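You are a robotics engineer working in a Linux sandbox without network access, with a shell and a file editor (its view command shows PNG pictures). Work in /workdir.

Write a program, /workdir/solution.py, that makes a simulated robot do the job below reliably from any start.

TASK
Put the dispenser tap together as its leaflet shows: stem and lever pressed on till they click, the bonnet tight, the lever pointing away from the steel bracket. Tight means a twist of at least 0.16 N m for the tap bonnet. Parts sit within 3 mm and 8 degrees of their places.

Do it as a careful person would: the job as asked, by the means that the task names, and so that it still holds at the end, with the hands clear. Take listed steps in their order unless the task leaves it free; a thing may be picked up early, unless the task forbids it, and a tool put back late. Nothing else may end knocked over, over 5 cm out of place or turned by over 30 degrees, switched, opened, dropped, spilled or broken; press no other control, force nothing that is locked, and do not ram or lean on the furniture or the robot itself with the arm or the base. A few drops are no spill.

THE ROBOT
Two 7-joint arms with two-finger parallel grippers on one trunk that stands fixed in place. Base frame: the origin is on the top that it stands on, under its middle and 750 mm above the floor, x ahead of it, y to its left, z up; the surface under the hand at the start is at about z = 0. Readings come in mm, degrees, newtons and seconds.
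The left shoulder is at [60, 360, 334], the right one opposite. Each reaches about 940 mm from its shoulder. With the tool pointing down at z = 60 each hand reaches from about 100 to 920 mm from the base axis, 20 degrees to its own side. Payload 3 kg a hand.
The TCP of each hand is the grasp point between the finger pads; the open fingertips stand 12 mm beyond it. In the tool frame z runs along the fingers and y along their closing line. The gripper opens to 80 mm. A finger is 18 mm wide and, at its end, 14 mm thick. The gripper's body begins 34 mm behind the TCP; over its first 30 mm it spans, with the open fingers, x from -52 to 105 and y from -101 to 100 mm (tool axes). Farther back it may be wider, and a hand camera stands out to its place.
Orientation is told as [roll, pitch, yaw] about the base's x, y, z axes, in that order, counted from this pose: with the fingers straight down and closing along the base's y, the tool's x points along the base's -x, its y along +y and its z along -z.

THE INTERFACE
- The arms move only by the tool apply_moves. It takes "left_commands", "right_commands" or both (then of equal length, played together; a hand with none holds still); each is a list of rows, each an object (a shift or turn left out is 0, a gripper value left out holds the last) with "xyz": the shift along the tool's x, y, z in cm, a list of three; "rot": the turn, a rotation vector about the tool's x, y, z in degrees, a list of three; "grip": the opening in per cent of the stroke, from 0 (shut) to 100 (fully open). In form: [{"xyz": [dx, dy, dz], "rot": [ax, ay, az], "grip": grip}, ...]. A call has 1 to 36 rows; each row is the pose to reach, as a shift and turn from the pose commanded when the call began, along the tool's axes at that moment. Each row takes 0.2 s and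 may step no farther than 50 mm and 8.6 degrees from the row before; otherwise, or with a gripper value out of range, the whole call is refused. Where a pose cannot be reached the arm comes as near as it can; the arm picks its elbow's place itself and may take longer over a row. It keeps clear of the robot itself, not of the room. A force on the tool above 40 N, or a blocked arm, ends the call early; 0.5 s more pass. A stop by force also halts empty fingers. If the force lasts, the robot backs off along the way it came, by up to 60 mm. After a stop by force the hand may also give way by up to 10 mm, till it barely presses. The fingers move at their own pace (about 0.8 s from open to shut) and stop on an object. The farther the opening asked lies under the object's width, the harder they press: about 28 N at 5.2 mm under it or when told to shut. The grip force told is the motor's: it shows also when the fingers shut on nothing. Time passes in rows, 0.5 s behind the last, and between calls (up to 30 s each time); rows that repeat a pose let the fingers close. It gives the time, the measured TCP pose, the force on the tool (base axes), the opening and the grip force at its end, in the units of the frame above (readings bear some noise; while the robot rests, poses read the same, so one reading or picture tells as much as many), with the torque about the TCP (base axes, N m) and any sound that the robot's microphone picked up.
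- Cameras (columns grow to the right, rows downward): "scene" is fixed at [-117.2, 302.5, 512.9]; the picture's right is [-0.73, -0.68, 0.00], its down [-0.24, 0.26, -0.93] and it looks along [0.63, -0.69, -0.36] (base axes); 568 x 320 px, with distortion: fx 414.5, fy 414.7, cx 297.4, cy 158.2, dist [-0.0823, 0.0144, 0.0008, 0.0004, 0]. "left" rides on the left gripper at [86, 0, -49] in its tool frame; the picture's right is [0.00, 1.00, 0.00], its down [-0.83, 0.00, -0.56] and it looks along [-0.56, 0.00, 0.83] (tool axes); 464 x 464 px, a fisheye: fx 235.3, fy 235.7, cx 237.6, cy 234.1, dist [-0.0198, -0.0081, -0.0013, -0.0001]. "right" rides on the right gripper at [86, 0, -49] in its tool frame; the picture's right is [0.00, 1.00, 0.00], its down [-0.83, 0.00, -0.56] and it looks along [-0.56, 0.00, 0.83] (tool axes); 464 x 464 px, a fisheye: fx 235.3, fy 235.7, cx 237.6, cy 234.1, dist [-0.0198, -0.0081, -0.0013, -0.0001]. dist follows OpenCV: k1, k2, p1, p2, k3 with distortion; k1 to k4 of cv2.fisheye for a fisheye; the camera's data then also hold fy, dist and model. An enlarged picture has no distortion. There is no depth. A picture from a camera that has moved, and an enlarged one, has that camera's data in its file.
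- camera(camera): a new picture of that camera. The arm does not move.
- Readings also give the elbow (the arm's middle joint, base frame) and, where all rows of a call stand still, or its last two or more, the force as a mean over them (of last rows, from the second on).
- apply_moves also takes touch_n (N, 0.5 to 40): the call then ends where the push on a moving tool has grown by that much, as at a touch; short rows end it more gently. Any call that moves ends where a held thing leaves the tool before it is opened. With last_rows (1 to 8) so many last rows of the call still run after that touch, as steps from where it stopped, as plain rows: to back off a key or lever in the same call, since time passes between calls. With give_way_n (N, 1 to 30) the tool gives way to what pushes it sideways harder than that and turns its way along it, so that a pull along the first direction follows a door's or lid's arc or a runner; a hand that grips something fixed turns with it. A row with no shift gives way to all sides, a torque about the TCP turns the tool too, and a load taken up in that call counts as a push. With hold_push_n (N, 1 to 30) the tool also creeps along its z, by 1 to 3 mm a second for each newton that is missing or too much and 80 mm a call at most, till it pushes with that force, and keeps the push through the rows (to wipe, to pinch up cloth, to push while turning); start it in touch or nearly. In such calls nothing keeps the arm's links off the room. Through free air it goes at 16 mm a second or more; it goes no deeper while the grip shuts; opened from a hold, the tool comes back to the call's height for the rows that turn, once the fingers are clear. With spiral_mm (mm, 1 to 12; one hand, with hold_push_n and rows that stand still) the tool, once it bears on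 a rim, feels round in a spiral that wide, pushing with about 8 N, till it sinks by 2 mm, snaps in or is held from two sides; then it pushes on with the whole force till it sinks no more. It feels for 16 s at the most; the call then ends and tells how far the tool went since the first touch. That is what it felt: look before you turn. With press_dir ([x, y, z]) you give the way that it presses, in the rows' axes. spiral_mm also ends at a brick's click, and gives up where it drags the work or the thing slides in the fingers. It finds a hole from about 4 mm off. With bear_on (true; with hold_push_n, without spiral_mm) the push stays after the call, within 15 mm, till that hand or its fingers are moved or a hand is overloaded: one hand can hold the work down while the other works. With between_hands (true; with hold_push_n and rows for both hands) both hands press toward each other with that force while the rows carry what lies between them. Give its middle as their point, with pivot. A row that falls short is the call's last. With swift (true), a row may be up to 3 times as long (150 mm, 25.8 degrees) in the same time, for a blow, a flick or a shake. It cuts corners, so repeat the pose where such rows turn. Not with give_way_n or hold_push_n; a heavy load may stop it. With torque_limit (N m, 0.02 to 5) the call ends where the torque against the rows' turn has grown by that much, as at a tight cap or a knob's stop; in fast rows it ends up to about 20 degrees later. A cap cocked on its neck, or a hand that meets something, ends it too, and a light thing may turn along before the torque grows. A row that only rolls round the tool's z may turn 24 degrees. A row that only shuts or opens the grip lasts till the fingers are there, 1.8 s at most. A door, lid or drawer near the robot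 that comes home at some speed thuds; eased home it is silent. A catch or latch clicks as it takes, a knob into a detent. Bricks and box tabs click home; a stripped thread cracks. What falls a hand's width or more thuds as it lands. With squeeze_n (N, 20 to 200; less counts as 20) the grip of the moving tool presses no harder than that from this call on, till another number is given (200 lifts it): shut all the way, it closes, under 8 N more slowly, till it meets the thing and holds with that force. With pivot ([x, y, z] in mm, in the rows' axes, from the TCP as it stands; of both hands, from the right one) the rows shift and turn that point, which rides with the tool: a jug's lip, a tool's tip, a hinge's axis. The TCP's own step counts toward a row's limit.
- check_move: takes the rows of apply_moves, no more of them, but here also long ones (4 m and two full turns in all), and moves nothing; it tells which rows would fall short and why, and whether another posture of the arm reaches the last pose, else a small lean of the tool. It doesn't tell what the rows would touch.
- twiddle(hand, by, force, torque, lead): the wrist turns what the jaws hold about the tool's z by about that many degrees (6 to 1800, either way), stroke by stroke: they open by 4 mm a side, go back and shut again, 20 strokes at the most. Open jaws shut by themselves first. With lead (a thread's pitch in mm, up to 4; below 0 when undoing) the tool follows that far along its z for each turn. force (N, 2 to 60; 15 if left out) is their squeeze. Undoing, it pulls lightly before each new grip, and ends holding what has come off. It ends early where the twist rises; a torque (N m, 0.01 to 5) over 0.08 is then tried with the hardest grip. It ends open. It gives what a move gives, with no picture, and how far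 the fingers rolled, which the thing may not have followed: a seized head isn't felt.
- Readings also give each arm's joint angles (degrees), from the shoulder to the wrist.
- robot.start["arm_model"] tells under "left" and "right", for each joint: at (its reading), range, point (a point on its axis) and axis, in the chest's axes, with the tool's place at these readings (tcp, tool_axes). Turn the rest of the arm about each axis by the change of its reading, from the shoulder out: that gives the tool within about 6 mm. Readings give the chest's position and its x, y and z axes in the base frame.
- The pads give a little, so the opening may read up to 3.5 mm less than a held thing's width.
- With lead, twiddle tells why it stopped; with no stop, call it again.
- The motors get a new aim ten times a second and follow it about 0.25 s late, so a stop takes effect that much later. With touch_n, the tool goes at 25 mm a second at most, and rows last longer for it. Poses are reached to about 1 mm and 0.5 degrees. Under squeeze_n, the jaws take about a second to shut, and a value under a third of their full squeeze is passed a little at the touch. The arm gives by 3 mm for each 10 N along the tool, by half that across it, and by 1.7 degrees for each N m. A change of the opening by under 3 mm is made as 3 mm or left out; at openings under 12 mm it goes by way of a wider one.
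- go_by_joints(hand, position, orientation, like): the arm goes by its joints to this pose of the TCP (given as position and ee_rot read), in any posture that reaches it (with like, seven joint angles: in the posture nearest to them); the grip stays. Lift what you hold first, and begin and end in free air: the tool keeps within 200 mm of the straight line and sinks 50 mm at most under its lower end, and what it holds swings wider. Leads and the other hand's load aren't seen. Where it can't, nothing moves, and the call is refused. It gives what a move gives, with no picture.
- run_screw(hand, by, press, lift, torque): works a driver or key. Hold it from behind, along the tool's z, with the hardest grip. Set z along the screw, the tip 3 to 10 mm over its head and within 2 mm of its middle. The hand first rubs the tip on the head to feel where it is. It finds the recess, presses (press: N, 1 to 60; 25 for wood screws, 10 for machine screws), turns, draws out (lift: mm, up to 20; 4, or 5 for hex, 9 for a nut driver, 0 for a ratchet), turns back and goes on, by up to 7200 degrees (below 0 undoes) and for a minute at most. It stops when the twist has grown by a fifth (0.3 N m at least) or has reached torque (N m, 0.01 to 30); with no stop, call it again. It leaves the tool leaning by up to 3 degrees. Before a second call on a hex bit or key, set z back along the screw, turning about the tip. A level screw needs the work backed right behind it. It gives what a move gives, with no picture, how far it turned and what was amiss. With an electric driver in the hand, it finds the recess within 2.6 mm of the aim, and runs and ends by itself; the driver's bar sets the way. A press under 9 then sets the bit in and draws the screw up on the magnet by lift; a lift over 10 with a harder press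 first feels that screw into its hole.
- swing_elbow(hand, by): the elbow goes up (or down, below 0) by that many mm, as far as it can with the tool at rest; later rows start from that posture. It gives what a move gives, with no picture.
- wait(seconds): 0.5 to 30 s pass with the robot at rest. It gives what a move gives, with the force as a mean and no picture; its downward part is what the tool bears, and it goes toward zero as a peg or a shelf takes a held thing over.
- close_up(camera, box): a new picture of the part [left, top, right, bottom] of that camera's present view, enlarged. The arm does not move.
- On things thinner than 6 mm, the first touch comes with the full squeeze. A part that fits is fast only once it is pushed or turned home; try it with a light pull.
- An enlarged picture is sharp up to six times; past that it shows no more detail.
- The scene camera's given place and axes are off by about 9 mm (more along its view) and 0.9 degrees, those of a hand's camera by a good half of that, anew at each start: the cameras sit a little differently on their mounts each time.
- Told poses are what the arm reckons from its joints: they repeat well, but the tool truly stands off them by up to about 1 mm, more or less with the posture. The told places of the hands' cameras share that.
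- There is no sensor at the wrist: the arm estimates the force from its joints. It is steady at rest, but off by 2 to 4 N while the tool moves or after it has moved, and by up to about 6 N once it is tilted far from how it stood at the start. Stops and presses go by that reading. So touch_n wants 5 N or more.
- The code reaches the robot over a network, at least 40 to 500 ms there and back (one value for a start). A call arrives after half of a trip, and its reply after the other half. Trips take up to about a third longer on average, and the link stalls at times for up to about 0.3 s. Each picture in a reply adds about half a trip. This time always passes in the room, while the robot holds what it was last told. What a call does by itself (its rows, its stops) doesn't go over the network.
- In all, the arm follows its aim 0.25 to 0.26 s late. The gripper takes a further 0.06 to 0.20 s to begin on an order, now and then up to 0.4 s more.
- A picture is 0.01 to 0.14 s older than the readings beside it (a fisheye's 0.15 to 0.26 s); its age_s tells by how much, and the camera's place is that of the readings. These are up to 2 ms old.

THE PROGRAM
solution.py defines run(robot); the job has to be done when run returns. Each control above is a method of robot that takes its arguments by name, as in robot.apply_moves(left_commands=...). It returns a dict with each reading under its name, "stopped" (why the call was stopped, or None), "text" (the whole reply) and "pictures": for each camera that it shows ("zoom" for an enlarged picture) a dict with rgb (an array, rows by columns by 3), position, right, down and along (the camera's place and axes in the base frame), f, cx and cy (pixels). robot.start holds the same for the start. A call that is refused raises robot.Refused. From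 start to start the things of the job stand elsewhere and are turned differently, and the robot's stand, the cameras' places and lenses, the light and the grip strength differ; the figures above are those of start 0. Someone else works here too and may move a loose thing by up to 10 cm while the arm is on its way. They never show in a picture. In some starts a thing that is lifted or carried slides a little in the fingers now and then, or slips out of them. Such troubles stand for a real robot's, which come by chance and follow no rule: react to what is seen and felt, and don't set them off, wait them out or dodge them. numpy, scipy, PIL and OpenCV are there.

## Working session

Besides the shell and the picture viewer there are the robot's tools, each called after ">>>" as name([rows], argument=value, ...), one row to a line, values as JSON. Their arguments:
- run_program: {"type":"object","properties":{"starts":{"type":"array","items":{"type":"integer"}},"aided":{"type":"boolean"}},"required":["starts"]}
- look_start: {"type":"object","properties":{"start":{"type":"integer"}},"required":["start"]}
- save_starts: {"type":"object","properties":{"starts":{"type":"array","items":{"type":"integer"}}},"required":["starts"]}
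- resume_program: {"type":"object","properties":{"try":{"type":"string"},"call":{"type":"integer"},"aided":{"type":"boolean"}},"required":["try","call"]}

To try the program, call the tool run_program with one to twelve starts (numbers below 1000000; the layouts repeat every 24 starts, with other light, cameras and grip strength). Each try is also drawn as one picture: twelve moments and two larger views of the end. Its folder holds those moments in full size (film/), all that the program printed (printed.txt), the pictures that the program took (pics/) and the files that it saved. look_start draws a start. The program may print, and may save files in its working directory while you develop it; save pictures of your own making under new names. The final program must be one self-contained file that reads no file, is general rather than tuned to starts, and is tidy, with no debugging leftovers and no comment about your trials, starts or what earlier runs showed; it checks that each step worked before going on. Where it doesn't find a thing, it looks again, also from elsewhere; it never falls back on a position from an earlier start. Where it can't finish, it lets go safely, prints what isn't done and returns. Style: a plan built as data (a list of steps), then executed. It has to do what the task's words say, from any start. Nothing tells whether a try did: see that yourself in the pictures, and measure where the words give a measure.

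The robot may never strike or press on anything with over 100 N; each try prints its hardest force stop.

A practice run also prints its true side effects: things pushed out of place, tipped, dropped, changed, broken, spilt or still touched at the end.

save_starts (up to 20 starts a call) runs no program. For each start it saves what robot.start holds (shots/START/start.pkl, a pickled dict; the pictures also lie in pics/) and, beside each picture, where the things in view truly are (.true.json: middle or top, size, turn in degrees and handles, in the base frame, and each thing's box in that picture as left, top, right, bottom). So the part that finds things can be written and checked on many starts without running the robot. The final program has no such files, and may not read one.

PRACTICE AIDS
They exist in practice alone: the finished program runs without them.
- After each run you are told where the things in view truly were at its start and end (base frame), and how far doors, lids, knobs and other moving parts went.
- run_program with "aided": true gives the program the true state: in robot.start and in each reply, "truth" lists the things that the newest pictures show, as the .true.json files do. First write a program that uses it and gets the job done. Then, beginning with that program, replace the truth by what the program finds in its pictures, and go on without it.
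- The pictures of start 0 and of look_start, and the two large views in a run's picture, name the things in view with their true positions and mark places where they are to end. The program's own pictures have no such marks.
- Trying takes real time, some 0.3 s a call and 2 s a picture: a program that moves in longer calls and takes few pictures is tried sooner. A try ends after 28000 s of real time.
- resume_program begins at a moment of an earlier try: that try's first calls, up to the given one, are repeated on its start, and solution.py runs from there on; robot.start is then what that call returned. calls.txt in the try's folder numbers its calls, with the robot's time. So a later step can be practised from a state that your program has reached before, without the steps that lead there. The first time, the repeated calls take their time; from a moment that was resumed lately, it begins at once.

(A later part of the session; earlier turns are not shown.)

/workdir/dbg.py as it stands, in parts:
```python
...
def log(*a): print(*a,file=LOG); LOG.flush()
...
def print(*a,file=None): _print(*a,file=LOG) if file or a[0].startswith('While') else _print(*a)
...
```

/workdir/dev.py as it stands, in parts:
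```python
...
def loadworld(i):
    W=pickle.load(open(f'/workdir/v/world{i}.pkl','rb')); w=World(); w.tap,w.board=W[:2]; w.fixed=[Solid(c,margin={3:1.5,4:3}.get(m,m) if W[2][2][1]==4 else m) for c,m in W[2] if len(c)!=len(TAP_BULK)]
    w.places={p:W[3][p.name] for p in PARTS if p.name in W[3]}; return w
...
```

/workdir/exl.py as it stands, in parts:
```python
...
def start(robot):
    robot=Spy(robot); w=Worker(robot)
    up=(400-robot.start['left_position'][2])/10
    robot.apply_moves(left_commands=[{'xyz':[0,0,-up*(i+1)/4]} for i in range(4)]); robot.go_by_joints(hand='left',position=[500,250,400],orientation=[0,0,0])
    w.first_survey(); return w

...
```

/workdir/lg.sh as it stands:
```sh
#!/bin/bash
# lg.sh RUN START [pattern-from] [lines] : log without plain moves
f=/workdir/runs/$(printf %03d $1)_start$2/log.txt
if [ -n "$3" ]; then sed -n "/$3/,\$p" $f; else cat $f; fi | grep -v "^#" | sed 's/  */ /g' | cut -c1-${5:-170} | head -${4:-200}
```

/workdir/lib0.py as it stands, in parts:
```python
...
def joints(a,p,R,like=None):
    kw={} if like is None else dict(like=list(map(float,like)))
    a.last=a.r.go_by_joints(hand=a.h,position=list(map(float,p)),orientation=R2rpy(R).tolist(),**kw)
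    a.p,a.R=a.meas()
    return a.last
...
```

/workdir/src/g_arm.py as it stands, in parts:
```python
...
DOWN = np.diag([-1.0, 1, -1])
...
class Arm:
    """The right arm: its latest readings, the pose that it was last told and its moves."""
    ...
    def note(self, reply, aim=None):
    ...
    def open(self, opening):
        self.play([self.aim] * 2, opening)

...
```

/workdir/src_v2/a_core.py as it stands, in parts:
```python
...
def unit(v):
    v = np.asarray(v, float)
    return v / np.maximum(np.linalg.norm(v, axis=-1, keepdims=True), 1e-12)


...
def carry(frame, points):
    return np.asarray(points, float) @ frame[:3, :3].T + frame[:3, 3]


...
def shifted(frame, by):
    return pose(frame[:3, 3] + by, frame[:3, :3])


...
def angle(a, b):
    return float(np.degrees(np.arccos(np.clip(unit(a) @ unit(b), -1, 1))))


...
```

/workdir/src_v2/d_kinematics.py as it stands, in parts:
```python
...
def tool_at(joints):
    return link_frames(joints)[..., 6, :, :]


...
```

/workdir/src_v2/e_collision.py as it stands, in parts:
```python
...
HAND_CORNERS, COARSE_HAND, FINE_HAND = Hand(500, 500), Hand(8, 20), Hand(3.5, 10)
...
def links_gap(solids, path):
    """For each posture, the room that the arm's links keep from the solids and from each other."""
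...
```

View /workdir/runs/025_start4/film.png

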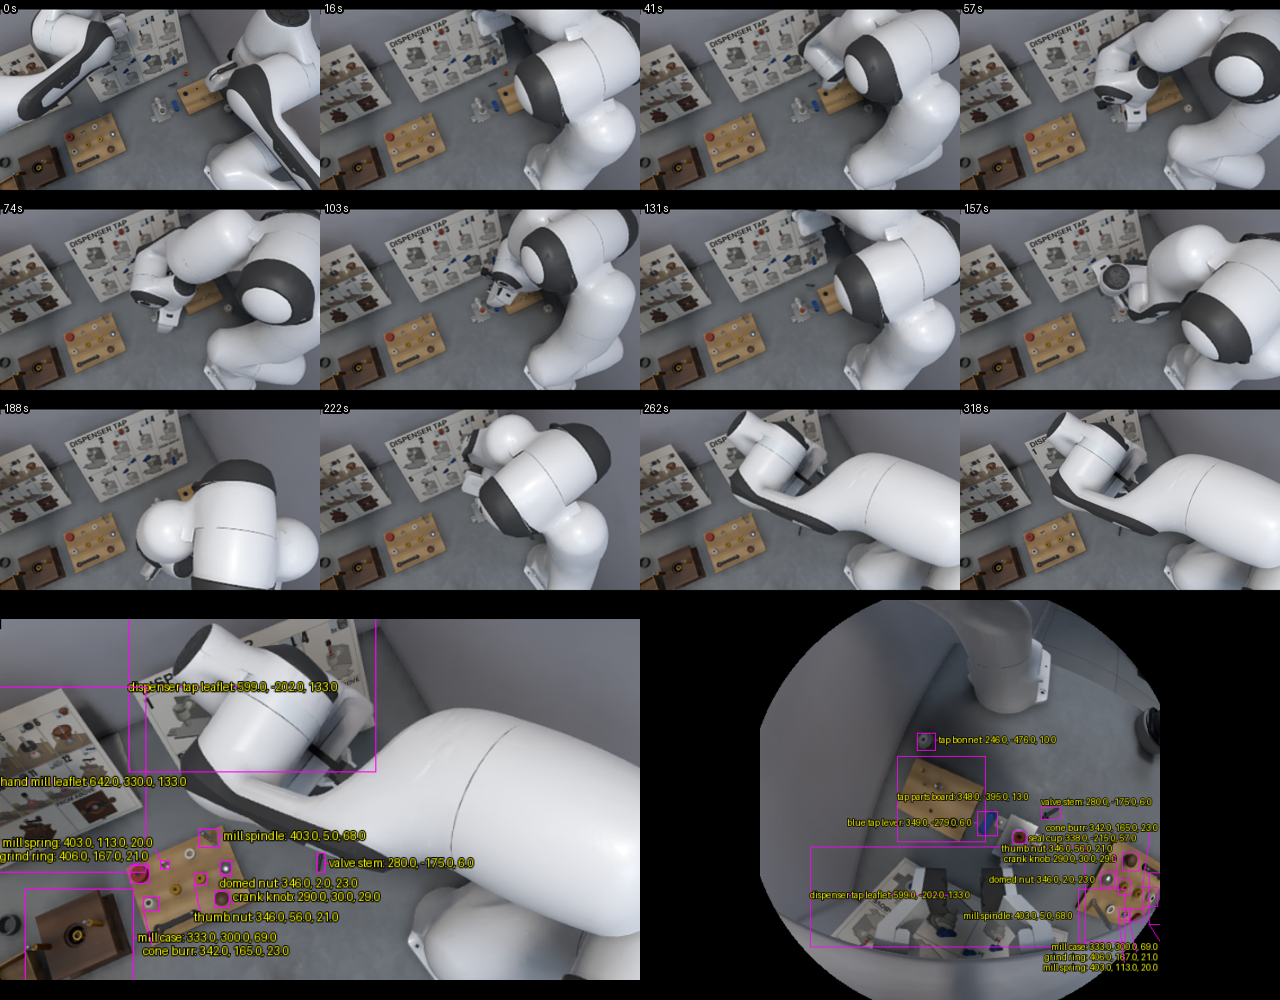

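```bash
cd /workdir && cat dev.py | head -70; cat > t11.py <<'E'
from dev import *
import json,glob
for q in ([46,4,-42,111,-45,60,-35],[45,0,-41,116,-54,51,-40],[46,6,-43,111,-37,69,-29]):
    T=tool_at(np.array(q,float)); P=carry(T,COARSE_HAND.shut+17*COARSE_HAND.spread)
    print(T[:3,3],P.max(0),P.min(0))
for i in range(24):
    w=loadworld(i)
    w=w[0] if isinstance(w,tuple) else w
    L=w.fixed[2].shape.points
    print(i,w.tap[:2,3].round(),L.min(0).round(),L.max(0).round(),L.mean(0).round())
E
OMP_NUM_THREADS=1 python3 t11.py
```

```text
import sys,glob,pickle,json
for _f in sorted(glob.glob('/workdir/src/[a-z]_*.py')): exec(compile(open(_f).read(),_f,'exec'))
from PIL import Image
from geo import sheet, truth
np.set_printoptions(suppress=True,linewidth=170,precision=2)
def camT(p): return pose(p['position'],Rotation.from_matrix(np.stack([p['right'],p['down'],p['along']],1)).as_matrix())
def draw(view,edges,frame,col=(0,255,0),im=None,s=1):
    if im is None:
        im=view.rgb.astype(np.float32); im=(255*np.clip(im/np.percentile(im,99.5),0,1)**0.7).astype(np.uint8)
        im=cv2.resize(im,None,fx=s,fy=s,interpolation=cv2.INTER_CUBIC)
    P=edges.seen(view,frame)[0]
    for u in view.project(carry(frame,P)):
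        u=(u+0.5)*s-0.5
        cv2.circle(im,(int(round(u[0]*16)),int(round(u[1]*16))),10,col,-1,cv2.LINE_AA,4)
    return im
NOM=pose([86,0,-49],Rotation.from_matrix([[0,-0.82645,-0.563],[1,0,0],[0,-0.563,0.82645]]).as_matrix())
def loadrun(r):
    o=pickle.load(open(r+'/out.pkl','rb')); x=np.load(r+'/calib.npy')
    dl=np.mean([p['position']-p['tcp'][0]-p['tcp'][1]@[86,0,-49] for p in o],0)
    V={}
    for p in o:
        v=View(p,shifted(camT(p),-dl)@pose(x[3:6],turn(x[:3]))); v.pic=p
        V[p['tag']+('F' if 'model' in p else '')]=v
    return V
def loadsurvey(r,mount=None):
    o,tr=pickle.load(open(r+'/out.pkl','rb')); V={}
    for p in o: V.setdefault(p['tag'],[]).append(View(p,p['tool'],p['op'],MOUNT if mount is None else mount))
    return V
_LF=[(637,-391,-89),(607,-359,-80),(568,-400,-83),(624,-409,-86),(599,-202,-88),(607,-305,-90),(617,-472,-98),(608,-225,-100),(645,-400,-89),(635,-456,-92),(581,-241,-82),(623,-368,-85),(636,-307,-91),(596,-290,-94),(610,-320,-90),(629,-257,-88),(616,-295,-87),(621,-243,-89),(601,-229,-88),(567,-390,-91),(604,-220,-100),(594,-285,-84),(577,-336,-86),(542,-268,-86)]
TN={'seal cup':'seal cup','stem':'valve stem','spring':'tap spring','bonnet':'tap bonnet','lever':'blue tap lever'}
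def tr(i):
    i%=24; T=truth(i); o={k:np.array(T[v]['centre']) for k,v in TN.items()}
    b={6:(387,-628,-82),11:(248,-503,-65)}.get(i) or (*T['tap parts board']['centre'][:2],T['tap parts board']['yaw'])
    m=T['mill parts board']['centre'] if 'mill parts board' in T else np.array(T['mill spindle']['centre'])+(-55,80,0); o['tap']=np.array([m[0]-9.4,m[1]-300,0]); o['wall']=m[1]-635; o['board']=np.array(b); o['leaflet']=np.array(_LF[i])
    return o
SUR=sorted(glob.glob('/workdir/runs/01[23]_start*'),key=lambda r:int(r.split('start')[1]))
def stations(i,mount=None):
    V=loadsurvey(SUR[i],pickle.load(open('/workdir/v/mounts.pkl','rb'))[i] if mount is None else mount)
    return [Station(V[f'wide{k}'][0],V[f'tile{k}']) for k in range(3)],V
def crop(v,model,f,p,h=45,s=3):
    u=v.project(p); im=draw(v,model,f,s=s); u=(u*s).astype(int); im=np.pad(im,((400,400),(400,400),(0,0)))
    return im[u[1]+400-s*h:u[1]+400+s*h,u[0]+400-s*h:u[0]+400+s*h]
def loadworld(i):
    W=pickle.load(open(f'/workdir/v/world{i}.pkl','rb')); w=World(); w.tap,w.board=W[:2]; w.fixed=[Solid(c,margin={3:1.5,4:3}.get(m,m) if W[2][2][1]==4 else m) for c,m in W[2] if len(c)!=len(TAP_BULK)]
    w.places={p:W[3][p.name] for p in PARTS if p.name in W[3]}; return w
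def pitch_of(g): return round(float(np.degrees(np.arctan2(g.tool[2,0],-g.tool[2,2]))))
def topdraw(w,tools=(),s=0.8,title=''):
    im=np.full((int(480*s),int(480*s),3),235,np.uint8); ty=w.tap[1,3]
    px=lambda P: np.c_[(ty+120-P[:,1])*s,(580-P[:,0])*s].astype(np.int32)
    def poly(c,col,fill=True):
        h=cv2.convexHull(px(c)); cv2.fillConvexPoly(im,h,col,cv2.LINE_AA) if fill else cv2.polylines(im,[h],True,col,1,cv2.LINE_AA)
    for so in w.fixed[1:]+[Solid(TAP_BULK,w.tap)]:
        for c in so.shape.clouds: g=int(200-min(c[:,2].max(),100)); poly(c,(g,g,g))
    for p,col in zip(PARTS,((230,90,20),(0,0,0),(0,160,0),(255,255,120),(30,80,230))):
        if p in w.places:
            for c in p.bulk: poly(carry(w.places[p],c),col)
    for T,op in tools:
        for c in PALM: poly(carry(T,c),(255,0,0),False)
        for sd in (1,-1): poly(carry(T,(FINGER[0]+Y*op/2)*(1,sd,1)),(255,0,255),False)
    cv2.putText(im,str(title),(3,16),0,0.6,(200,0,0),2); return im
def loadmoment(run,start,n):
    r='/workdir/runs/%03d_start%d'%(run,start); o=pickle.load(open(r+'/o%03d.pkl'%n,'rb')); N={p.name:p for p in PARTS}
    import os
    st=[f for f in sorted(glob.glob(r+'/state*.pkl'),key=lambda f:int(f.split('state')[-1][:-4])) if os.path.getmtime(f)<=os.path.getmtime(r+'/o%03d.pkl'%n)]
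    d=pickle.load(open((st or sorted(glob.glob(r+'/state*.pkl'),key=lambda f:int(f.split('state')[-1][:-4])))[-1],'rb'))
    w=World(); w.tap,w.board=o['tap'],o['board']; w.fixed=[Solid(c,margin=m) for c,m in o.get('fixed',d['fixed'])]
    w.places={N[k]:f for k,f in o['places'].items()}; w.seated={N[k]:h for k,h in o.get('seated',d['seated']).items()}
    v=View(o['pic'],o['tool'],o['op'],inverse(o['tool'])@o['camera'])
    return w,v,o
[ 673.53 -408.85  408.61] [ 757.8  -262.68  587.46] [ 552.86 -457.12  370.46]
[ 679.63 -402.22  413.  ] [ 758.92 -266.32  587.8 ] [ 536.47 -455.91  370.04]
[ 638.93 -422.8   375.72] [ 725.99 -264.37  555.38] [ 543.27 -467.5   347.71]
0 [ 338. -314.] [ 541. -603.   -0.] [ 737. -181.  265.] [ 639. -392.  133.]
1 [ 338. -315.] [ 476. -583.   -0.] [ 740. -136.  265.] [ 608. -360.  132.]
2 [ 288. -366.] [ 449. -622.   -0.] [ 688. -182.  265.] [ 569. -402.  133.]
3 [ 338. -314.] [ 514. -625.   -0.] [ 735. -193.  265.] [ 625. -409.  132.]
4 [ 338. -215.] [ 499. -414.   -0.] [702.  11. 265.] [ 601. -201.  132.]
5 [ 339. -214.] [ 514. -514.   -0.] [706. -93. 265.] [ 610. -303.  133.]
6 [ 338. -415.] [ 496. -693.   -0.] [ 741. -252.  265.] [ 619. -473.  133.]
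7 [ 339. -214.] [ 480. -447.   -1.] [741.  -0. 265.] [ 611. -223.  132.]
8 [ 338. -314.] [ 549. -612.   -0.] [ 746. -189.  265.] [ 648. -401.  133.]
9 [ 338. -415.] [ 533. -671.   -0.] [ 741. -244.  265.] [ 637. -458.  132.]
10 [ 339. -216.] [ 462. -465.   -0.] [705. -24. 265.] [ 584. -245.  132.]
11 [ 337. -314.] [ 511. -584.   -0.] [ 736. -150.  265.] [ 624. -367.  132.]
12 [ 339. -216.] [ 536. -525.    0.] [ 740. -100.  265.] [ 638. -313.  133.]
13 [ 338. -216.] [ 485. -508.   -0.] [709. -74. 265.] [ 597. -291.  132.]
14 [ 338. -214.] [ 514. -530.   -0.] [ 707. -110.  265.] [ 611. -320.  132.]
15 [ 339. -214.] [ 527. -469.   -0.] [736. -42. 265.] [ 632. -256.  132.]
16 [ 339. -215.] [ 513. -510.   -0.] [725. -81. 265.] [ 619. -296.  132.]
17 [ 339. -215.] [ 526. -453.   -0.] [722. -32. 265.] [ 624. -242.  132.]
18 [ 339. -215.] [ 500. -441.   -0.] [707. -14. 265.] [ 603. -228.  133.]
19 [ 288. -315.] [ 471. -603.   -0.] [ 667. -181.  265.] [ 569. -392.  132.]
20 [ 339. -214.] [ 478. -443.   -0.] [738.   3. 265.] [ 608. -220.  133.]
21 [ 339. -215.] [ 480. -506.   -0.] [714. -68. 265.] [ 597. -287.  133.]
22 [ 338. -315.] [ 469. -553.   -0.] [ 688. -121.  265.] [ 578. -337.  132.]
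23 [ 338. -215.] [ 433. -483.   -0.] [652. -51. 265.] [ 543. -267.  132.]
```

```bash
cd /workdir && ./lg.sh 25 3 "" 75 190 | awk '!/^ tap /' ; grep -n REFUSED runs/025_start*/log.txt | cut -c1-330
```

```text
STEP move the left hand out of the way call 0 cpu 1
STEP find the tap and its parts call 3 cpu 1
SURVEY tap [ 337.7 -315. -0.2] board [ 347.8 -495.4 -0.2] 
 lever mid [ 336.1 -575.8 11.9] tilt 4.3 az -100 yaw 118.5 TRUE [337.0, -576.0, 11.0] tilt 4 
 seal cup mid [ 235.6 -573.7 10. ] tilt 0.0 az 2 yaw -1.6 TRUE [236.0, -573.0, 10.0] tilt 0 
 stem mid [ 268.6 -313.4 6.1] tilt 98.2 az 44 yaw -135.8 TRUE [269.0, -313.0, 6.0] tilt 98 
 bonnet mid [ 453.6 -540.7 10.5] tilt 0.0 az 77 yaw 0.8 TRUE [454.0, -540.0, 10.0] tilt 0 
 spring mid [ 454.9 -338.5 5.8] tilt 0.0 az -28 yaw -3.0 TRUE [455.0, -338.0, 6.0] tilt 0
STEP put the seal cup into the body call 34 cpu 12
PICK seal cup cost 9 point [ 0. 0. 17.] w 19.8 pitch 30 lean 30 goal [ 237. -570.4 23. ] open 29.8 q [ 42. 41. -79. 159. -123. -12. 25.] 4s
 o0 look seal cup mid [ 236.5 -572.4 10. ] tilt 0.0 az -146 yaw 83.5 sup 0.99 TRUE [236.0, -573.0, 10.0] tilt 0
 o1 look seal cup mid [ 236.5 -572.3 10. ] tilt 0.0 az -139 yaw 82.6 sup 0.98 TRUE [236.0, -573.0, 10.0] tilt 0
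 o2 held seal cup mid [ 236.2 -572.2 10. ] tilt 0.3 az -62 yaw 67.5 sup 0.55 point [0.8 0.5 7.1] moved [-0. 0.5 -0. ] [-0.1 -0.2 -0. ] TRUE [236.0, -573.0, 10.0] tilt 1
REFUSED go_by_joints it found no way there; nothing moved [ 70.6 9.8 -86.1 157. -73.2 23.9 19.5]
REFUSED go_by_joints it found no way there; nothing moved [ 97.2 -23.2 -92.2 154.5 -28.8 61.3 18.7]
 o3 held seal cup mid [ 536.7 -443.3 167.6] tilt 56.3 az 157 yaw 39.8 sup 0.57 point [0.8 0.6 7.1] moved [-0. 0.2 0. ] [-0.2 -0.1 -0.1] TRUE [536.0, -444.0, 168.0] tilt 56
FEEL_IN call 54
 o4 held seal cup mid [ 545. -446.2 161.7] tilt 56.2 az 156 yaw 52.2 sup 0.65 point [0.8 0.7 7.2] moved [0. 0. 0.1] [-0.2 -0.1 -0.1] TRUE [545.0, -447.0, 162.0] tilt 56
SUNK push 5.1 held at [ 614.4 -474.5 107. ]
 o5 held seal cup mid [ 545.2 -445.6 159.6] tilt 55.7 az 156 yaw 76.7 sup 0.27 point [0.9 0.8 7.2] moved [0. 0.2 0.1] [-0.4 -0. -0.2] TRUE [545.0, -443.0, 161.0] tilt 52
SUNK push 5.7 held at [ 615.7 -476.9 105. ]
 o6 held seal cup mid [ 542.7 -447.6 163.5] tilt 56.9 az 156 yaw 109.5 sup 0.42 point [4.7 0.9 6.6] moved [ 3.8 0.2 -0.5] [-0. 0.6 -0. ] TRUE [542.0, -443.0, 161.0] tilt 37
SUNK push 7.3 held at [ 613.1 -475. 104.7]
 o7 held seal cup mid [ 542.5 -446.1 160.3] tilt 56.2 az 156 yaw 177.1 sup 0.45 point [4.5 1. 6.6] moved [-0.1 0.2 -0. ] [-0. -0.3 -0. ] TRUE [540.0, -444.0, 156.0] tilt 30
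SUNK push 5.3 held at [ 616.3 -475.2 107.7]
 o8 held seal cup mid [ 540.6 -443.2 159.3] tilt 57.2 az 156 yaw -136.6 sup 0.38 point [4.6 0.9 6.6] moved [ 0. -0.1 0. ] [-0. -0.1 -0. ] TRUE [537.0, -445.0, 157.0] tilt 42
SUNK push 5.3 held at [ 623.5 -477.4 116.1]
 o9 held seal cup mid [ 590.7 -468.4 260.4] tilt 79.3 az 150 yaw -122.8 sup 0.39 point [1.5 1.1 6.5] moved [-3.1 0.1 -0.1] [ -0.4 -12.5 -0.1] TRUE [587.0, -468.0, 259.0] tilt 73
SUNK push 4.7 held at [ 697. -497.4 249.8]
 o10 held seal cup mid [ 559.6 -466.7 367.9] tilt 83.4 az 130 yaw -141.7 sup 0.45 point [3.1 0.8 5.1] moved [-1.4 -0.2 -1.5] [ -0.2 -35.6 0.2] TRUE [559.0, -466.0, 367.0] tilt 82
While trying to put the seal cup into the body: the seal cup has slid in the fingers
LAY_DOWN call 426
 o11 held seal cup mid [ 475.2 -464.8 54.8] tilt 89.4 az -179 yaw 16.3 sup 0.60 point [3.2 0.7 5.2] moved [ 0. -0.1 0.1] [-0.2 0.5 -0.4] TRUE [475.0, -466.0, 55.0] tilt 90
LET_GO call 441
PICK seal cup cost 11 point [ 0. 0. 17.] w 19.8 pitch 75 lean 15 goal [ 466.1 -465.1 16.7] open 29.8 q [ 43. 25. -45. 148. 94. 17. -90.] 0s
 o12 look seal cup mid [ 474.7 -466.2 9.9] tilt 89.9 az 179 yaw 2.4 sup 1.00 TRUE [474.0, -466.0, 10.0] tilt 90
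 o13 look seal cup mid [ 474.8 -466.1 10. ] tilt 89.9 az 179 yaw -1.0 sup 0.99 TRUE [474.0, -466.0, 10.0] tilt 90
 o14 held seal cup mid [ 474.8 -467. 10.1] tilt 90.2 az 179 yaw 179.0 sup 0.59 point [ 0.3 -1.1 6.7] moved [-0.1 -1. -0.1] [-0. -0.3 -0.1] TRUE [474.0, -466.0, 10.0] tilt 90
 o15 held seal cup mid [ 337.3 -314.9 100. ] tilt 0.3 az -99 yaw -74.9 sup 0.47 point [ 0.3 -1.4 6.7] moved [ 0. -0.4 -0. ] [-0. 0.2 -0.1] TRUE [338.0, -314.0, 100.0] tilt 0
FEEL_IN call 461
 o16 held seal cup mid [ 337.2 -314.7 89.6] tilt 0.1 az -74 yaw -75.0 sup 0.50 point [ 0.3 -1.4 6.7] moved [0. 0. 0.] [ 0. -0.2 0.1] TRUE [338.0, -314.0, 90.0] tilt 0
SUNK push 3.5 held at [ 338.3 -315.1 65.8]
LET_GO call 473
 o17 INTAP seal cup [-0. 0. 46.2] tilt 0.1 yaw 179.9 sup 0.58 TRUE [339.0, -315.0, 56.0] tilt 0
STEP put the stem into the seal cup call 482 cpu 24
PICK stem cost 12 point [ 0. 0. 27.] w 6.8 pitch 90 lean 8 goal [ 274.9 -307.5 13.2] open 20.5 q [ -3. 19. 27. 152. 151. -21. 17.] 1s
 o18 look stem mid [ 269.2 -313.4 6.1] tilt 98.2 az 44 yaw 44.3 sup 0.91 TRUE [269.0, -313.0, 6.0] tilt 98
 o19 look stem mid [ 269.6 -313.5 6.1] tilt 98.2 az 44 yaw 43.7 sup 0.86 TRUE [269.0, -313.0, 6.0] tilt 98
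 o20 held stem mid [ 268.8 -312.6 4.5] tilt 86.5 az 34 yaw -146.5 sup 0.59 point [-0.4 0.2 8.7] moved [0.1 0.1 0.1] [ 0. 11.7 0.2] TRUE [267.0, -313.0, 7.0] tilt 100
REFUSED go_by_joints it found no way there; nothing moved [-14.1 6.3 33.2 153.2 112. 18.6 18.4]
 o21 held stem mid [ 338.7 -317.2 103.7] tilt 15.8 az 106 yaw -75.0 sup 0.64 point [-7.2 -0.1 10.4] moved [-6.7 -0.3 1.7] [ 0.1 -15.9 -0.2] TRUE [339.0, -318.0, 109.0] tilt 13
While trying to put the stem into the seal cup: there is no clear way for the arm
While trying to put the stem into the seal cup: there is no clear way for the arm
While trying to put the stem into the seal cup: there is no clear way for the arm
While trying to put the stem into the seal cup: there is no clear way for the arm
While trying to put the stem into the seal cup: there is no clear way for the arm
While trying to put the stem into the seal cup: there is no clear way for the arm
While trying to put the stem into the seal cup: there is no clear way for the arm
STEP take the hand away call 504 cpu 107
LAY_DOWN call 504
 o22 held stem mid [ 369.8 -195.2 52.2] tilt 102.9 az -60 yaw -61.1 sup 0.78 point [-7.1 -0.1 10.5] moved [ 0. -0. 0.1] [ 0. -0.4 -0. ] TRUE [372.0, -199.0, 54.0] tilt 100
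LET_GO call 514
END call 519 cpu 108
runs/025_start0/log.txt:93:REFUSED go_by_joints it found no way there; nothing moved [ 11.6 -80.5  35.  168.   12.3 -23.1  43.5]
runs/025_start3/log.txt:35:REFUSED go_by_joints it found no way there; nothing moved [ 70.6   9.8 -86.1 157.  -73.2  23.9  19.5]
runs/025_start3/log.txt:37:REFUSED go_by_joints it found no way there; nothing moved [ 97.2 -23.2 -92.2 154.5 -28.8  61.3  18.7]
runs/025_start3/log.txt:509:REFUSED go_by_joints it found no way there; nothing moved [-14.1   6.3  33.2 153.2 112.   18.6  18.4]
runs/025_start7/log.txt:86:REFUSED go_by_joints it found no way there; nothing moved [-39.3 -14.8  76.1 127.4  95.8   2.9 -51.2]
```

```bash
cd /workdir && sed -n '28,42p;503,516p' runs/025_start3/log.txt | sed 's/  */ /g' | cut -c1-260; sed -n '90,96p' runs/025_start0/log.txt | sed 's/  */ /g' | cut -c1-260;  sed -n '83,90p' runs/025_start7/log.txt | sed 's/  */ /g' | cut -c1-260; cat runs/0*/log.txt | grep -c " go "; grep -h " go " runs/02[0-9]*/log.txt | grep -o "dev [0-9]*" | sort | uniq -c | sort -k3 -n | tail -20
```

```text
 o1 look seal cup mid [ 236.5 -572.3 10. ] tilt 0.0 az -139 yaw 82.6 sup 0.98 TRUE [236.0, -573.0, 10.0] tilt 0
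#45 t49 ap 5 tou=7 [ 237.8 -569.3 34.2] F [ 3.2 1. -1.6] 0.03 op 30.0 0 head pan, tilt: [-48.9, 51.2]
#46 t50 ap 4 tou=7 [ 237.8 -569.2 27.6] F [ 1.6 1.1 -0.1] 0.1 op 30.0 0 head pan, tilt: [-48.9, 51.2]
#47 t52 ap 3 tou=7 [ 237.9 -568.8 22.7] F [ 1.7 1. -0.6] 0.06 op 30.0 0 head pan, tilt: [-48.9, 51.2]
#48 t54 ap 2 [ 238.3 -568.4 22.7] F [ 0.5 1.8 -0.7] 0.11 op 16.2 6 head pan, tilt: [-48.9, 51.2]
 o2 held seal cup mid [ 236.2 -572.2 10. ] tilt 0.3 az -62 yaw 67.5 sup 0.55 point [0.8 0.5 7.1] moved [-0. 0.5 -0. ] [-0.1 -0.2 -0. ] TRUE [236.0, -573.0, 10.0] tilt 1
#50 t57 ap 9 [ 238.4 -568. 68.1] F [ 0.5 1. -2.9] -0.14 op 16.2 6 head pan, tilt: [-48.9, 51.2]
REFUSED go_by_joints it found no way there; nothing moved [ 70.6 9.8 -86.1 157. -73.2 23.9 19.5]
#51 t64 ap 30 [ 427.8 -503.2 120.5] F [ 1.1 -1.1 -0.6] -0.13 op 16.2 6 head pan, tilt: [-48.9, 51.2]
REFUSED go_by_joints it found no way there; nothing moved [ 97.2 -23.2 -92.2 154.5 -28.8 61.3 18.7]
#52 t68 ap 30 [ 529.8 -437.3 177.4] F [ 2. 3. -2.1] -0.11 op 16.2 6 right hand out of reach, approached as far as the arm can: row 18 (row 18: joint 6, 7 at its end (1 is at the shoulder); short by 8.0 mm and 3.0 degrees) / head pan, tilt: [-48.9, 51.2]
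#53 t69 ap 2 [ 529.8 -437.3 177.4] F [ 2. 2.9 -2.1] -0.1 op 16.2 7 head pan, tilt: [-48.9, 51.2]
 o3 held seal cup mid [ 536.7 -443.3 167.6] tilt 56.3 az 157 yaw 39.8 sup 0.57 point [0.8 0.6 7.1] moved [-0. 0.2 0. ] [-0.2 -0.1 -0.1] TRUE [536.0, -444.0, 168.0] tilt 56
FEEL_IN call 54
#55 t71 ap 3 [ 534.5 -438.1 174. ] F [ 0.2 2.1 -1.4] 0.01 op 16.2 6 head pan, tilt: [-48.9, 51.2]
#493 t711 ap 4 tou=7 [ 275.9 -307.4 18.2] F [ 1.6 -1.1 -1. ] 0.0 op 21.0 0 head pan, tilt: [-48.9, 51.2]
#494 t713 ap 3 tou=7 [ 276. -307.7 13.5] F [ 0.7 -0.7 1.4] 0.1 op 21.0 0 head pan, tilt: [-48.9, 51.2]
#495 t714 ap 2 [ 276.3 -307.4 13.5] F [0.6 0. 2.5] 0.05 op 5.7 26 head pan, tilt: [-48.9, 51.2]
 o20 held stem mid [ 268.8 -312.6 4.5] tilt 86.5 az 34 yaw -146.5 sup 0.59 point [-0.4 0.2 8.7] moved [0.1 0.1 0.1] [ 0. 11.7 0.2] TRUE [267.0, -313.0, 7.0] tilt 100
#497 t717 ap 9 [ 276.3 -307.3 57.7] F [0.9 1.4 2.3] -0.17 op 5.7 26 head pan, tilt: [-48.9, 51.2]
#498 t720 go [ 371.2 -528.4 146.6] [-32,4,26,152,119,-23,40] F [0.3 0.7 0.3] 0.02 op 5.7 26 dev 1 head pan, tilt: [-48.9, 51.2]
REFUSED go_by_joints it found no way there; nothing moved [-14.1 6.3 33.2 153.2 112. 18.6 18.4]
#499 t727 ap 30 [ 444.3 -229.9 102. ] F [ 1.8 -0.2 1.5] 0.2 op 5.7 26 head pan, tilt: [-48.9, 51.2]
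#500 t729 go [ 446.9 -168.1 165.7] [-15,-2,30,153,88,45,19] F [ 3.7 -1. -0.6] 0.36 op 5.7 26 dev 4 head pan, tilt: [-48.9, 51.2]
#501 t730 go [ 371.9 -154.7 210.9] [-22,-9,34,154,64,72,19] F [ 5.2 -0.7 0.4] 0.24 op 5.7 26 dev 3 head pan, tilt: [-48.9, 51.2]
#502 t733 go [ 340.5 -322.3 120.3] [-45,21,19,149,45,82,13] F [5.2 0.7 0.6] 0.5 op 5.7 26 dev 0 head pan, tilt: [-48.9, 51.2]
#503 t735 ap 2 [ 340.5 -323.7 120. ] F [ 5.1 0.5 -0.3] 0.49 op 5.7 26 head pan, tilt: [-48.9, 51.2]
 o21 held stem mid [ 338.7 -317.2 103.7] tilt 15.8 az 106 yaw -75.0 sup 0.64 point [-7.2 -0.1 10.4] moved [-6.7 -0.3 1.7] [ 0.1 -15.9 -0.2] TRUE [339.0, -318.0, 109.0] tilt 13
While trying to put the stem into the seal cup: there is no clear way for the arm
#96 t115 ap 2 [ 407.6 -535.1 57.6] F [-1.2 0.2 -2.4] 0.06 op 16.8 0 
#97 t119 go [ 526.5 -429.3 265.5] [-39,-17,32,162,-7,-3,-18] F [-1. 0.4 0.3] 0.02 op 16.8 0 dev 2 
#98 t120 go [ 480.1 -220. 496.6] [-14,-48,35,164,10,-13,6] F [-1.6 1. -1. ] -0.21 op 16.8 0 dev 7 
REFUSED go_by_joints it found no way there; nothing moved [ 11.6 -80.5 35. 168. 12.3 -23.1 43.5]
#99 t127 ap 30 [ 232.9 -101.7 674.9] F [-4.2 0.4 -0.3] -0.38 op 16.8 0 
#100 t129 go [ 451.5 -191.7 514.1] [36,-47,-2,164,36,-11,52] F [-3.4 -1.7 0.7] -0.09 op 16.8 0 dev 7 
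#101 t131 go [ 495.8 -261. 218.3] [55,-14,-37,157,68,4,54] F [-0.4 -0.5 -0.5] -0.03 op 16.8 0 dev 3 
LAY_DOWN call 91
#92 t130 go [ 374.5 -408.6 69.2] [-38,16,43,153,120,-13,-55] F [ 0.1 -1.2 -0.6] 0.01 op 28.8 28 dev 1 
#93 t132 go [ 394.8 -328.6 90.3] [-52,13,68,157,111,-8,-59] F [ 0. -1. -0.9] 0.17 op 28.8 28 dev 1 
REFUSED go_by_joints it found no way there; nothing moved [-39.3 -14.8 76.1 127.4 95.8 2.9 -51.2]
#94 t136 ap 30 [ 554.4 -210.8 247.9] [-49,-4,77,141,100,-1,-52] F [-0.8 0.7 -1.5] 0.19 op 0.0 22 STOP stopped in row 17 : the held thing left the tool; the commanded pose i heard: thud
While trying to put the stem into the seal cup: the stem is not in the fingers
#95 t138 ap 2 [ 554.4 -210.8 248.1] F [-0.7 0.7 -1.6] 0.27 op 79.8 0 
#96 t139 go [520.4 -98.1 268. ] [-30,-9,58,140,66,31,-33] F [ 1.1 -0.8 -0.2] 0.31 op 79.8 0 dev 1 
1058
     22 dev 7
     21 dev 8
     20 dev 9
      5 dev 10
      8 dev 11
      4 dev 12
      3 dev 13
      2 dev 14
      5 dev 15
      3 dev 16
      3 dev 18
      1 dev 19
      1 dev 21
      1 dev 22
      1 dev 25
      1 dev 26
      1 dev 31
      1 dev 32
      1 dev 35
      3 dev 36
```

```bash
cd /workdir && cat > t11.py <<'E'
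from dev import *
import re
def stats(a,b):
    a,b=np.array(a,float),np.array(b,float); P=tool_at(np.linspace(a,b,30))[:,:3,3]
    d=unit(P[-1]-P[0]); dev=np.linalg.norm((P-P[0])-np.outer((P-P[0])@d,d),axis=1).max()
    return P[0].round(),P[-1].round(),'sink %.0f dev %.0f'%(min(P[0,2],P[-1,2])-P[:,2].min(),dev),'self %.0f'%links_gap([],np.linspace(a,b,30)).min(), 'tilt %.0f'%angle(tool_at(b)[:3,2],-Z)
for a,b in (([42,41,-79,159,-123,-12,25],[70.6,9.8,-86.1,157,-73.2,23.9,19.5]),([-32,4,26,152,119,-23,40],[-14.1,6.3,33.2,153.2,112,18.6,18.4]),([-14,-48,35,164,10,-13,6],[11.6,-80.5,35,168,12.3,-23.1,43.5]),([-52,13,68,157,111,-8,-59],[-39.3,-14.8,76.1,127.4,95.8,2.9,-51.2])):
    print(*stats(a,b))
print()
for f in sorted(glob.glob('runs/02*/log.txt')):
    prev=None
    for l in open(f):
        if l.startswith('REFUSED'): print(f,l.strip()[:200], prev)
        m=re.match(r'#\d+ t\d+ go .*?\] (\[.*?\]).* dev (\d+)',l)
        if m:
            q=eval(m.group(1)); prev=q
            if int(m.group(2))>13 and 'STOP' not in l: print('   ',f,q,m.group(2))
        elif l.startswith('#'): prev=None
E
OMP_NUM_THREADS=1 python3 t11.py
```

```text
[ 231. -572.   68.] [ 428. -503.  120.] sink 0 dev 28 self 19 tilt 36
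[ 373. -530.  150.] [ 444. -231.  103.] sink 0 dev 36 self 40 tilt 35
[ 483. -223.  500.] [ 233. -101.  675.] sink 0 dev 32 self 40 tilt 112
[ 391. -329.   89.] [579. -55. 403.] sink 0 dev 69 self 40 tilt 57

    runs/023_start16/log.txt [40, 0, -26, 146, -69, 57, 6] 18
    runs/023_start16/log.txt [31, 1, 6, 149, 149, -27, -53] 18
    runs/023_start16/log.txt [46, -1, -6, 149, 157, -23, -120] 14
    runs/024_start0/log.txt [-16, 12, -3, 156, 130, -10, -75] 14
    runs/024_start0/log.txt [48, 0, -20, 156, 143, -20, -88] 19
    runs/024_start1/log.txt [58, 0, -49, 158, -121, 14, 50] 16
    runs/024_start1/log.txt [123, -4, -131, 153, -150, -22, 84] 15
    runs/024_start3/log.txt [19, -48, 2, 165, -109, -16, -38] 15
runs/024_start3/log.txt REFUSED go_by_joints it found no way there; nothing moved [ 51.4  -0.6 -84.1 159.3 -99.  -21.4  78.5] [17, 8, -46, 156, -50, -7, 50]
    runs/024_start4/log.txt [63, 3, -22, 150, 153, -18, 66] 16
    runs/024_start4/log.txt [28, 1, 13, 156, 77, 13, 48] 16
    runs/024_start5/log.txt [-10, -60, 30, 160, 114, -13, -73] 22
    runs/024_start5/log.txt [33, -1, -32, 143, -40, 56, -12] 18
    runs/024_start5/log.txt [25, -1, -9, 148, -157, -23, 77] 26
runs/025_start0/log.txt REFUSED go_by_joints it found no way there; nothing moved [ 11.6 -80.5  35.  168.   12.3 -23.1  43.5] [-14, -48, 35, 164, 10, -13, 6]
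    runs/025_start0/log.txt [-100, 0, 127, 156, 144, -20, -90] 15
    runs/025_start2/log.txt [-11, 2, -11, 138, -85, 55, -15] 15
    runs/025_start2/log.txt [-142, -2, 161, 157, 153, -29, -46] 15
runs/025_start3/log.txt REFUSED go_by_joints it found no way there; nothing moved [ 70.6   9.8 -86.1 157.  -73.2  23.9  19.5] None
runs/025_start3/log.txt REFUSED go_by_joints it found no way there; nothing moved [ 97.2 -23.2 -92.2 154.5 -28.8  61.3  18.7] None
runs/025_start3/log.txt REFUSED go_by_joints it found no way there; nothing moved [-14.1   6.3  33.2 153.2 112.   18.6  18.4] [-32, 4, 26, 152, 119, -23, 40]
    runs/025_start5/log.txt [15, 0, -7, 147, 67, 57, -50] 21
    runs/025_start5/log.txt [33, 1, -19, 150, -147, -21, 56] 32
runs/025_start7/log.txt REFUSED go_by_joints it found no way there; nothing moved [-39.3 -14.8  76.1 127.4  95.8   2.9 -51.2] [-52, 13, 68, 157, 111, -8, -59]
    runs/025_start7/log.txt [26, -1, -4, 152, 13, 58, 12] 25
```

```bash
cd /workdir && ls shots | tr '\n' ' '; cat > t11.py <<'E'
import pickle,glob,numpy as np
for i in (0,1,2,3,4,5,7,11):
    s=pickle.load(open(f'shots/{i}/start.pkl','rb'))
    m=s['arm_model']['right']
    js=m['joints'] if 'joints' in m else m
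    print(i,[k for k in s if 'head' in k],[j['range'] for j in js] if isinstance(js,list) else js.keys(), list(s['pictures']))
E
python3 t11.py; grep -l "head pan" runs/02*/log.txt; sed -n 48,56p runs/025_start3/calls.txt | cut -c1-300
```

```text
0 1 10 11 12 13 14 15 16 17 18 19 2 20 21 22 23 3 4 5 6 7 8 9 0 [] dict_keys(['at', 'range', 'point', 'axis', 'slides', 'tcp', 'tool_axes']) ['scene', 'right', 'left']
1 [] dict_keys(['at', 'range', 'point', 'axis', 'slides', 'tcp', 'tool_axes']) ['scene', 'right', 'left']
2 [] dict_keys(['at', 'range', 'point', 'axis', 'slides', 'tcp', 'tool_axes']) ['scene', 'right', 'left']
3 ['head pan, tilt'] dict_keys(['at', 'range', 'point', 'axis', 'slides', 'tcp', 'tool_axes']) ['scene', 'right', 'left']
4 [] dict_keys(['at', 'range', 'point', 'axis', 'slides', 'tcp', 'tool_axes']) ['scene', 'right', 'left']
5 [] dict_keys(['at', 'range', 'point', 'axis', 'slides', 'tcp', 'tool_axes']) ['scene', 'right', 'left']
7 [] dict_keys(['at', 'range', 'point', 'axis', 'slides', 'tcp', 'tool_axes']) ['scene', 'right', 'left']
11 [] dict_keys(['at', 'range', 'point', 'axis', 'slides', 'tcp', 'tool_axes']) ['scene', 'right', 'left']
runs/024_start3/log.txt
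runs/025_start3/log.txt
48 53.8 s apply_moves
49 53.9 s close_up
50 56.7 s apply_moves
51 63.6 s apply_moves
52 68.0 s apply_moves
53 69.0 s apply_moves
54 69.2 s close_up
55 70.8 s apply_moves
56 72.1 s apply_moves
```

```bash
cd /workdir && cat > t11.py <<'E'
import pickle,glob,numpy as np
np.set_printoptions(suppress=True,linewidth=170,precision=1)
seen={}
for i in range(24):
    s=pickle.load(open(f'shots/{i}/start.pkl','rb'))
    m=s['arm_model']['right']
    k=str(np.round(m['range']).tolist())
    seen.setdefault(k,[]).append(i)
    print(i,'head' if 'head pan, tilt' in s else '',s['chest position'],s['right_position'],s['right_joint angles'],np.array(m['point'])[[0,1]].tolist(), s['pictures']['scene']['position'])
print(seen)
E
python3 t11.py | cut -c1-230
```

```text
0  [0.1, -0.1, 334.0] [330.6, -496.8, 289.6] [0.6, -48.3, -27.6, 163.1, -22.7, 63.5, -8.1] [[60.0, -360.0, 0.0], [60.0, -360.0, 0.0]] [-117.2  302.5  512.9]
1  [-0.0, -0.1, 334.0] [363.1, -500.0, 354.9] [-23.6, -40.3, -1.2, 152.2, -0.7, 68.1, -24.1] [[60.0, -360.0, 0.0], [60.0, -360.0, 0.0]] [-428.1  629.8  397.4]
2  [-0.1, 0.0, 333.9] [379.8, -452.9, 278.3] [-19.9, -35.6, 3.8, 160.7, 2.7, 54.9, -18.4] [[60.0, -360.0, 0.0], [60.0, -360.0, 0.0]] [-22.   74.5 923.6]
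3 head [-0.1, -0.0, 334.0] [356.2, -502.8, 363.3] [-24.5, -41.6, -1.1, 151.8, -0.8, 69.8, -25.1] [[60.0, -360.0, 0.0], [60.0, -360.0, 0.0]] [-104.8  -63.2  897.6]
4  [0.1, 0.2, 333.9] [263.6, -407.0, 376.0] [3.8, -71.0, -11.4, 162.3, -10.8, 88.3, 0.3] [[60.0, -360.0, 0.0], [60.0, -360.0, 0.0]] [ 128.2 -133.7  956.1]
5  [0.0, 0.1, 334.0] [333.8, -438.8, 376.4] [-14.6, -51.5, -1.2, 155.4, -1.0, 76.1, -15.2] [[60.0, -360.0, 0.0], [60.0, -360.0, 0.0]] [ 75.3 -89.8 968.4]
6  [0.1, 0.1, 334.1] [448.9, -473.2, 376.0] [-15.2, -26.9, -0.9, 139.3, -0.5, 67.6, -15.9] [[60.0, -360.0, 0.0], [60.0, -360.0, 0.0]] [  39.8 -540.6 1028.2]
7  [-0.1, 0.1, 333.9] [273.2, -401.0, 375.7] [4.6, -68.7, -10.8, 161.8, -10.1, 86.7, 1.3] [[60.0, -360.0, 0.0], [60.0, -360.0, 0.0]] [  99.6 -121.9  941.8]
8  [0.1, 0.1, 334.0] [381.8, -393.6, 355.4] [-5.6, -42.5, -0.4, 153.4, -0.2, 69.0, -5.8] [[60.0, -360.0, 0.0], [60.0, -360.0, 0.0]] [-49.5 335.7 531.3]
9  [-0.2, 0.1, 334.2] [411.5, -554.7, 279.8] [-30.8, -21.6, 1.7, 149.6, 0.8, 52.0, -29.7] [[60.0, -360.0, 0.0], [60.0, -360.0, 0.0]] [ 30.4 211.3 793.5]
10  [-0.1, -0.1, 334.1] [312.7, -413.4, 326.9] [2.8, -58.4, -13.3, 164.9, -11.8, 73.3, -0.8] [[60.0, -360.0, 0.0], [60.0, -360.0, 0.0]] [-250.1  397.6  390.8]
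11  [0.1, 0.0, 334.0] [474.0, -513.7, 313.5] [-20.7, -16.9, 0.3, 139.9, 0.1, 57.1, -20.5] [[60.0, -360.0, 0.0], [60.0, -360.0, 0.0]] [-189.2  351.8  510.4]
12  [-0.0, -0.1, 334.0] [379.7, -411.7, 310.3] [-11.9, -40.3, 2.6, 158.9, 1.8, 61.3, -11.0] [[60.0, -360.0, 0.0], [60.0, -360.0, 0.0]] [-270.5  307.   338.9]
13  [0.0, -0.1, 334.1] [265.7, -406.9, 361.9] [2.7, -71.0, -11.4, 164.5, -10.8, 86.1, -0.1] [[60.0, -360.0, 0.0], [60.0, -360.0, 0.0]] [196.2 471.2 385.3]
14  [-0.1, -0.0, 334.1] [381.5, -409.3, 304.7] [-13.1, -39.6, 4.2, 159.2, 3.1, 60.3, -11.4] [[60.0, -360.0, 0.0], [60.0, -360.0, 0.0]] [-90.7 181.1 704.8]
15  [0.1, -0.1, 333.9] [344.8, -441.2, 308.1] [3.7, -48.9, -19.0, 162.4, -15.7, 65.8, -2.5] [[60.0, -360.0, 0.0], [60.0, -360.0, 0.0]] [ 115.3 -123.1  968.6]
16  [-0.2, -0.1, 333.9] [343.6, -424.6, 362.0] [-9.9, -50.0, -2.5, 156.7, -2.1, 73.3, -10.9] [[60.0, -360.0, 0.0], [60.0, -360.0, 0.0]] [-222.5  391.2  355.4]
17  [0.0, 0.1, 334.0] [357.5, -431.0, 297.8] [5.8, -45.7, -19.0, 162.3, -15.4, 62.6, -0.5] [[60.0, -360.0, 0.0], [60.0, -360.0, 0.0]] [-182.3  215.2  502.7]
18 head [-0.1, 0.0, 334.0] [381.1, -410.7, 333.1] [-8.5, -41.3, -0.4, 156.0, -0.3, 65.3, -8.7] [[60.0, -360.0, 0.0], [60.0, -360.0, 0.0]] [-89.4 -35.6 891.7]
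19  [0.0, 0.0, 334.0] [323.3, -458.8, 293.6] [4.2, -53.4, -24.7, 165.7, -21.5, 66.7, -2.3] [[60.0, -360.0, 0.0], [60.0, -360.0, 0.0]] [  38.2  -64.8 1040.2]
20  [0.1, 0.0, 334.1] [288.0, -390.3, 376.7] [4.8, -65.2, -9.0, 160.7, -8.2, 84.3, 1.9] [[60.0, -360.0, 0.0], [60.0, -360.0, 0.0]] [170.4 466.3 502.6]
21  [0.0, 0.0, 334.0] [384.5, -445.5, 328.2] [-15.0, -38.7, 0.1, 155.1, 0.1, 63.6, -15.0] [[60.0, -360.0, 0.0], [60.0, -360.0, 0.0]] [-318.8  356.   350.3]
22  [-0.1, 0.0, 334.2] [427.5, -449.8, 282.2] [-15.4, -26.3, 1.6, 153.2, 0.9, 53.1, -14.5] [[60.0, -360.0, 0.0], [60.0, -360.0, 0.0]] [-145.4  294.7  478.1]
23  [0.1, -0.1, 334.1] [370.4, -417.1, 369.7] [-8.2, -44.6, -1.9, 152.6, -1.3, 72.1, -9.2] [[60.0, -360.0, 0.0], [60.0, -360.0, 0.0]] [-216.8  358.4  444.5]
{'[[-164.0, 164.0], [-99.0, 99.0], [-164.0, 164.0], [6.0, 174.0], [-164.0, 164.0], [-33.0, 179.0], [-209.0, 119.0]]': [0, 1, 2, 3, 4, 5, 6, 7, 8, 9, 10, 11, 12, 13, 14, 15, 16, 17, 18, 19, 20, 21, 22, 23]}
```

```bash
cd /workdir && cat > p_ref.py <<'E'

np.set_printoptions(suppress=True,linewidth=200,precision=1)
def run(robot):
    arm=Arm(robot); q0=arm.joints.copy(); print('q0',q0)
    def go(q,like=True,lift=0):
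        tool=shifted(tool_at(q),lift*Z); o=Rotation.from_matrix(tool[:3,:3]@DOWN).as_euler('xyz',degrees=True)
        try:
            arm.note(robot.go_by_joints(hand='right',position=tool[:3,3].tolist(),orientation=o.tolist(),**({'like':q.tolist()} if like else {})))
            return True
        except robot.Refused as e: return False
    g=np.array([70.6,9.8,-86.1,157,-73.2,23.9,19.5]); rng=np.random.default_rng(1)
    trials=[('same',g,0),('same',g,0),('lift',g,15)]+[('f%.2f'%f,q0+f*(g-q0),0) for f in (0.95,0.9,0.8,0.6,0.4,1.1)]+[('jit',g+rng.normal(0,3,7),0) for _ in range(6)]
    for name,q,lift in trials:
        ok=go(q,True,lift); print(name,q,ok,arm.joints if ok else '')
        if ok:
            b=go(q0); print('   back',b,arm.joints)
            if not b: print('   half',go((q0+arm.joints)/2),go(q0))
E
cat src/a_core.py src/b_models.py src/c_vision.py src/d_kinematics.py src/e_collision.py src/g_arm.py p_ref.py > solution.py
```

```text
(no output)
```

>>> resume_program(try="025_start3", call=50)

```text
start 3: the program ran to its end; ended at 66 s after 17 calls; force stops 0; side effects: tap seal is still touched; picture: runs/026_start3/film.png
truly, at the start (base frame, mm): seal cup middle [236.0, -573.0, 10.0], turned 128.0 degrees; tap spring middle [455.0, -338.0, 6.0], turned 5.0 degrees; valve stem middle [269.0, -313.0, 6.0], turned -10.0 degrees; tap bonnet middle [454.0, -540.0, 10.0], turned 10.0 degrees; blue tap lever middle [337.0, -576.0, 11.0], turned -151.0 degrees; mill spindle middle [403.0, -95.0, 68.0], turned -90.0 degrees; mill spring middle [403.0, 13.0, 20.0], turned -90.0 degrees; spring collar middle [403.0, -41.0, 18.0], turned -90.0 degrees; grind ring middle [406.0, 67.0, 21.0], turned -90.0 degrees;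 thumb nut middle [346.0, 9.0, 21.0], turned -90.0 degrees; thumb nut middle [346.0, -44.0, 21.0], turned -90.0 degrees; cone burr middle [342.0, 65.0, 23.0], turned -90.0 degrees; hand mill leaflet middle [642.0, 230.0, 133.0], turned -90.0 degrees; mill parts board middle [348.0, -15.0, 11.0], turned -90.0 degrees; domed nut middle [346.0, -98.0, 23.0], turned -90.0 degrees; tap parts board middle [348.0, -495.0, 13.0], turned -90.0 degrees
truly, at the end (base frame, mm): seal cup middle [237.0, -572.0, 55.0], turned 128.0 degrees; tap spring middle [455.0, -338.0, 6.0], turned 5.0 degrees; valve stem middle [269.0, -313.0, 6.0], turned -10.0 degrees; tap bonnet middle [454.0, -540.0, 10.0], turned 10.0 degrees; blue tap lever middle [337.0, -576.0, 11.0], turned -151.0 degrees; tap parts board middle [348.0, -495.0, 13.0], turned -90.0 degrees; hand mill leaflet middle [642.0, 230.0, 133.0], turned -90.0 degrees; mill case middle [333.0, 200.0, 69.0], turned -90.0 degrees; dispenser tap leaflet middle [624.0, -409.0, 133.0], turned -86.0 degrees; ring burr middle [423.0, 355.0, 9.0], turned -90.0 degrees; grind ring middle [406.0, 67.0, 21.0], turned -90.0 degrees; cone burr middle [342.0, 65.0, 23.0], turned -90.0 degrees
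q0 [  44.    42.8  -80.   159.6 -117.5  -13.6   20.4]
same [ 70.6   9.8 -86.1 157.  -73.2  23.9  19.5] False 
same [ 70.6   9.8 -86.1 157.  -73.2  23.9  19.5] False 
lift [ 70.6   9.8 -86.1 157.  -73.2  23.9  19.5] False 
f0.95 [ 69.3  11.4 -85.8 157.1 -75.4  22.   19.5] False 
f0.90 [ 67.9  13.1 -85.5 157.3 -77.6  20.1  19.6] False 
f0.80 [ 65.3  16.4 -84.9 157.5 -82.1  16.4  19.7] False 
f0.60 [ 60.   23.  -83.7 158.  -90.9   8.9  19.9] True [ 59.5  21.7 -83.3 158.  -91.7   9.9  20. ]
   back True [  44.3   42.9  -80.3  160.2 -115.9  -13.4   18.9]
f0.40 [ 54.6  29.6 -82.4 158.6 -99.8   1.4  20. ] True [ 54.1  27.3 -82.1 159.  -98.6   3.7  17.8]
   back True [  44.4   42.7  -80.3  160.1 -116.3  -13.2   19. ]
f1.10 [ 73.3   6.5 -86.7 156.7 -68.8  27.6  19.4] False 
jit [ 71.6  12.3 -85.1 153.1 -70.5  25.2  17.9] False 
jit [ 72.3  10.9 -85.2 157.1 -71.6  21.7  19. ] False 
jit [ 69.2  11.6 -86.  156.1 -75.5  23.1  19.5] False 
jit [ 69.8  13.7 -83.1 148.9 -78.9  23.4  18.2] False 
jit [ 71.2  10.5 -79.7 153.7 -74.3  30.   21.4] False 
jit [ 72.6   8.3 -91.  157.5 -72.9  20.2  17.5] False
```

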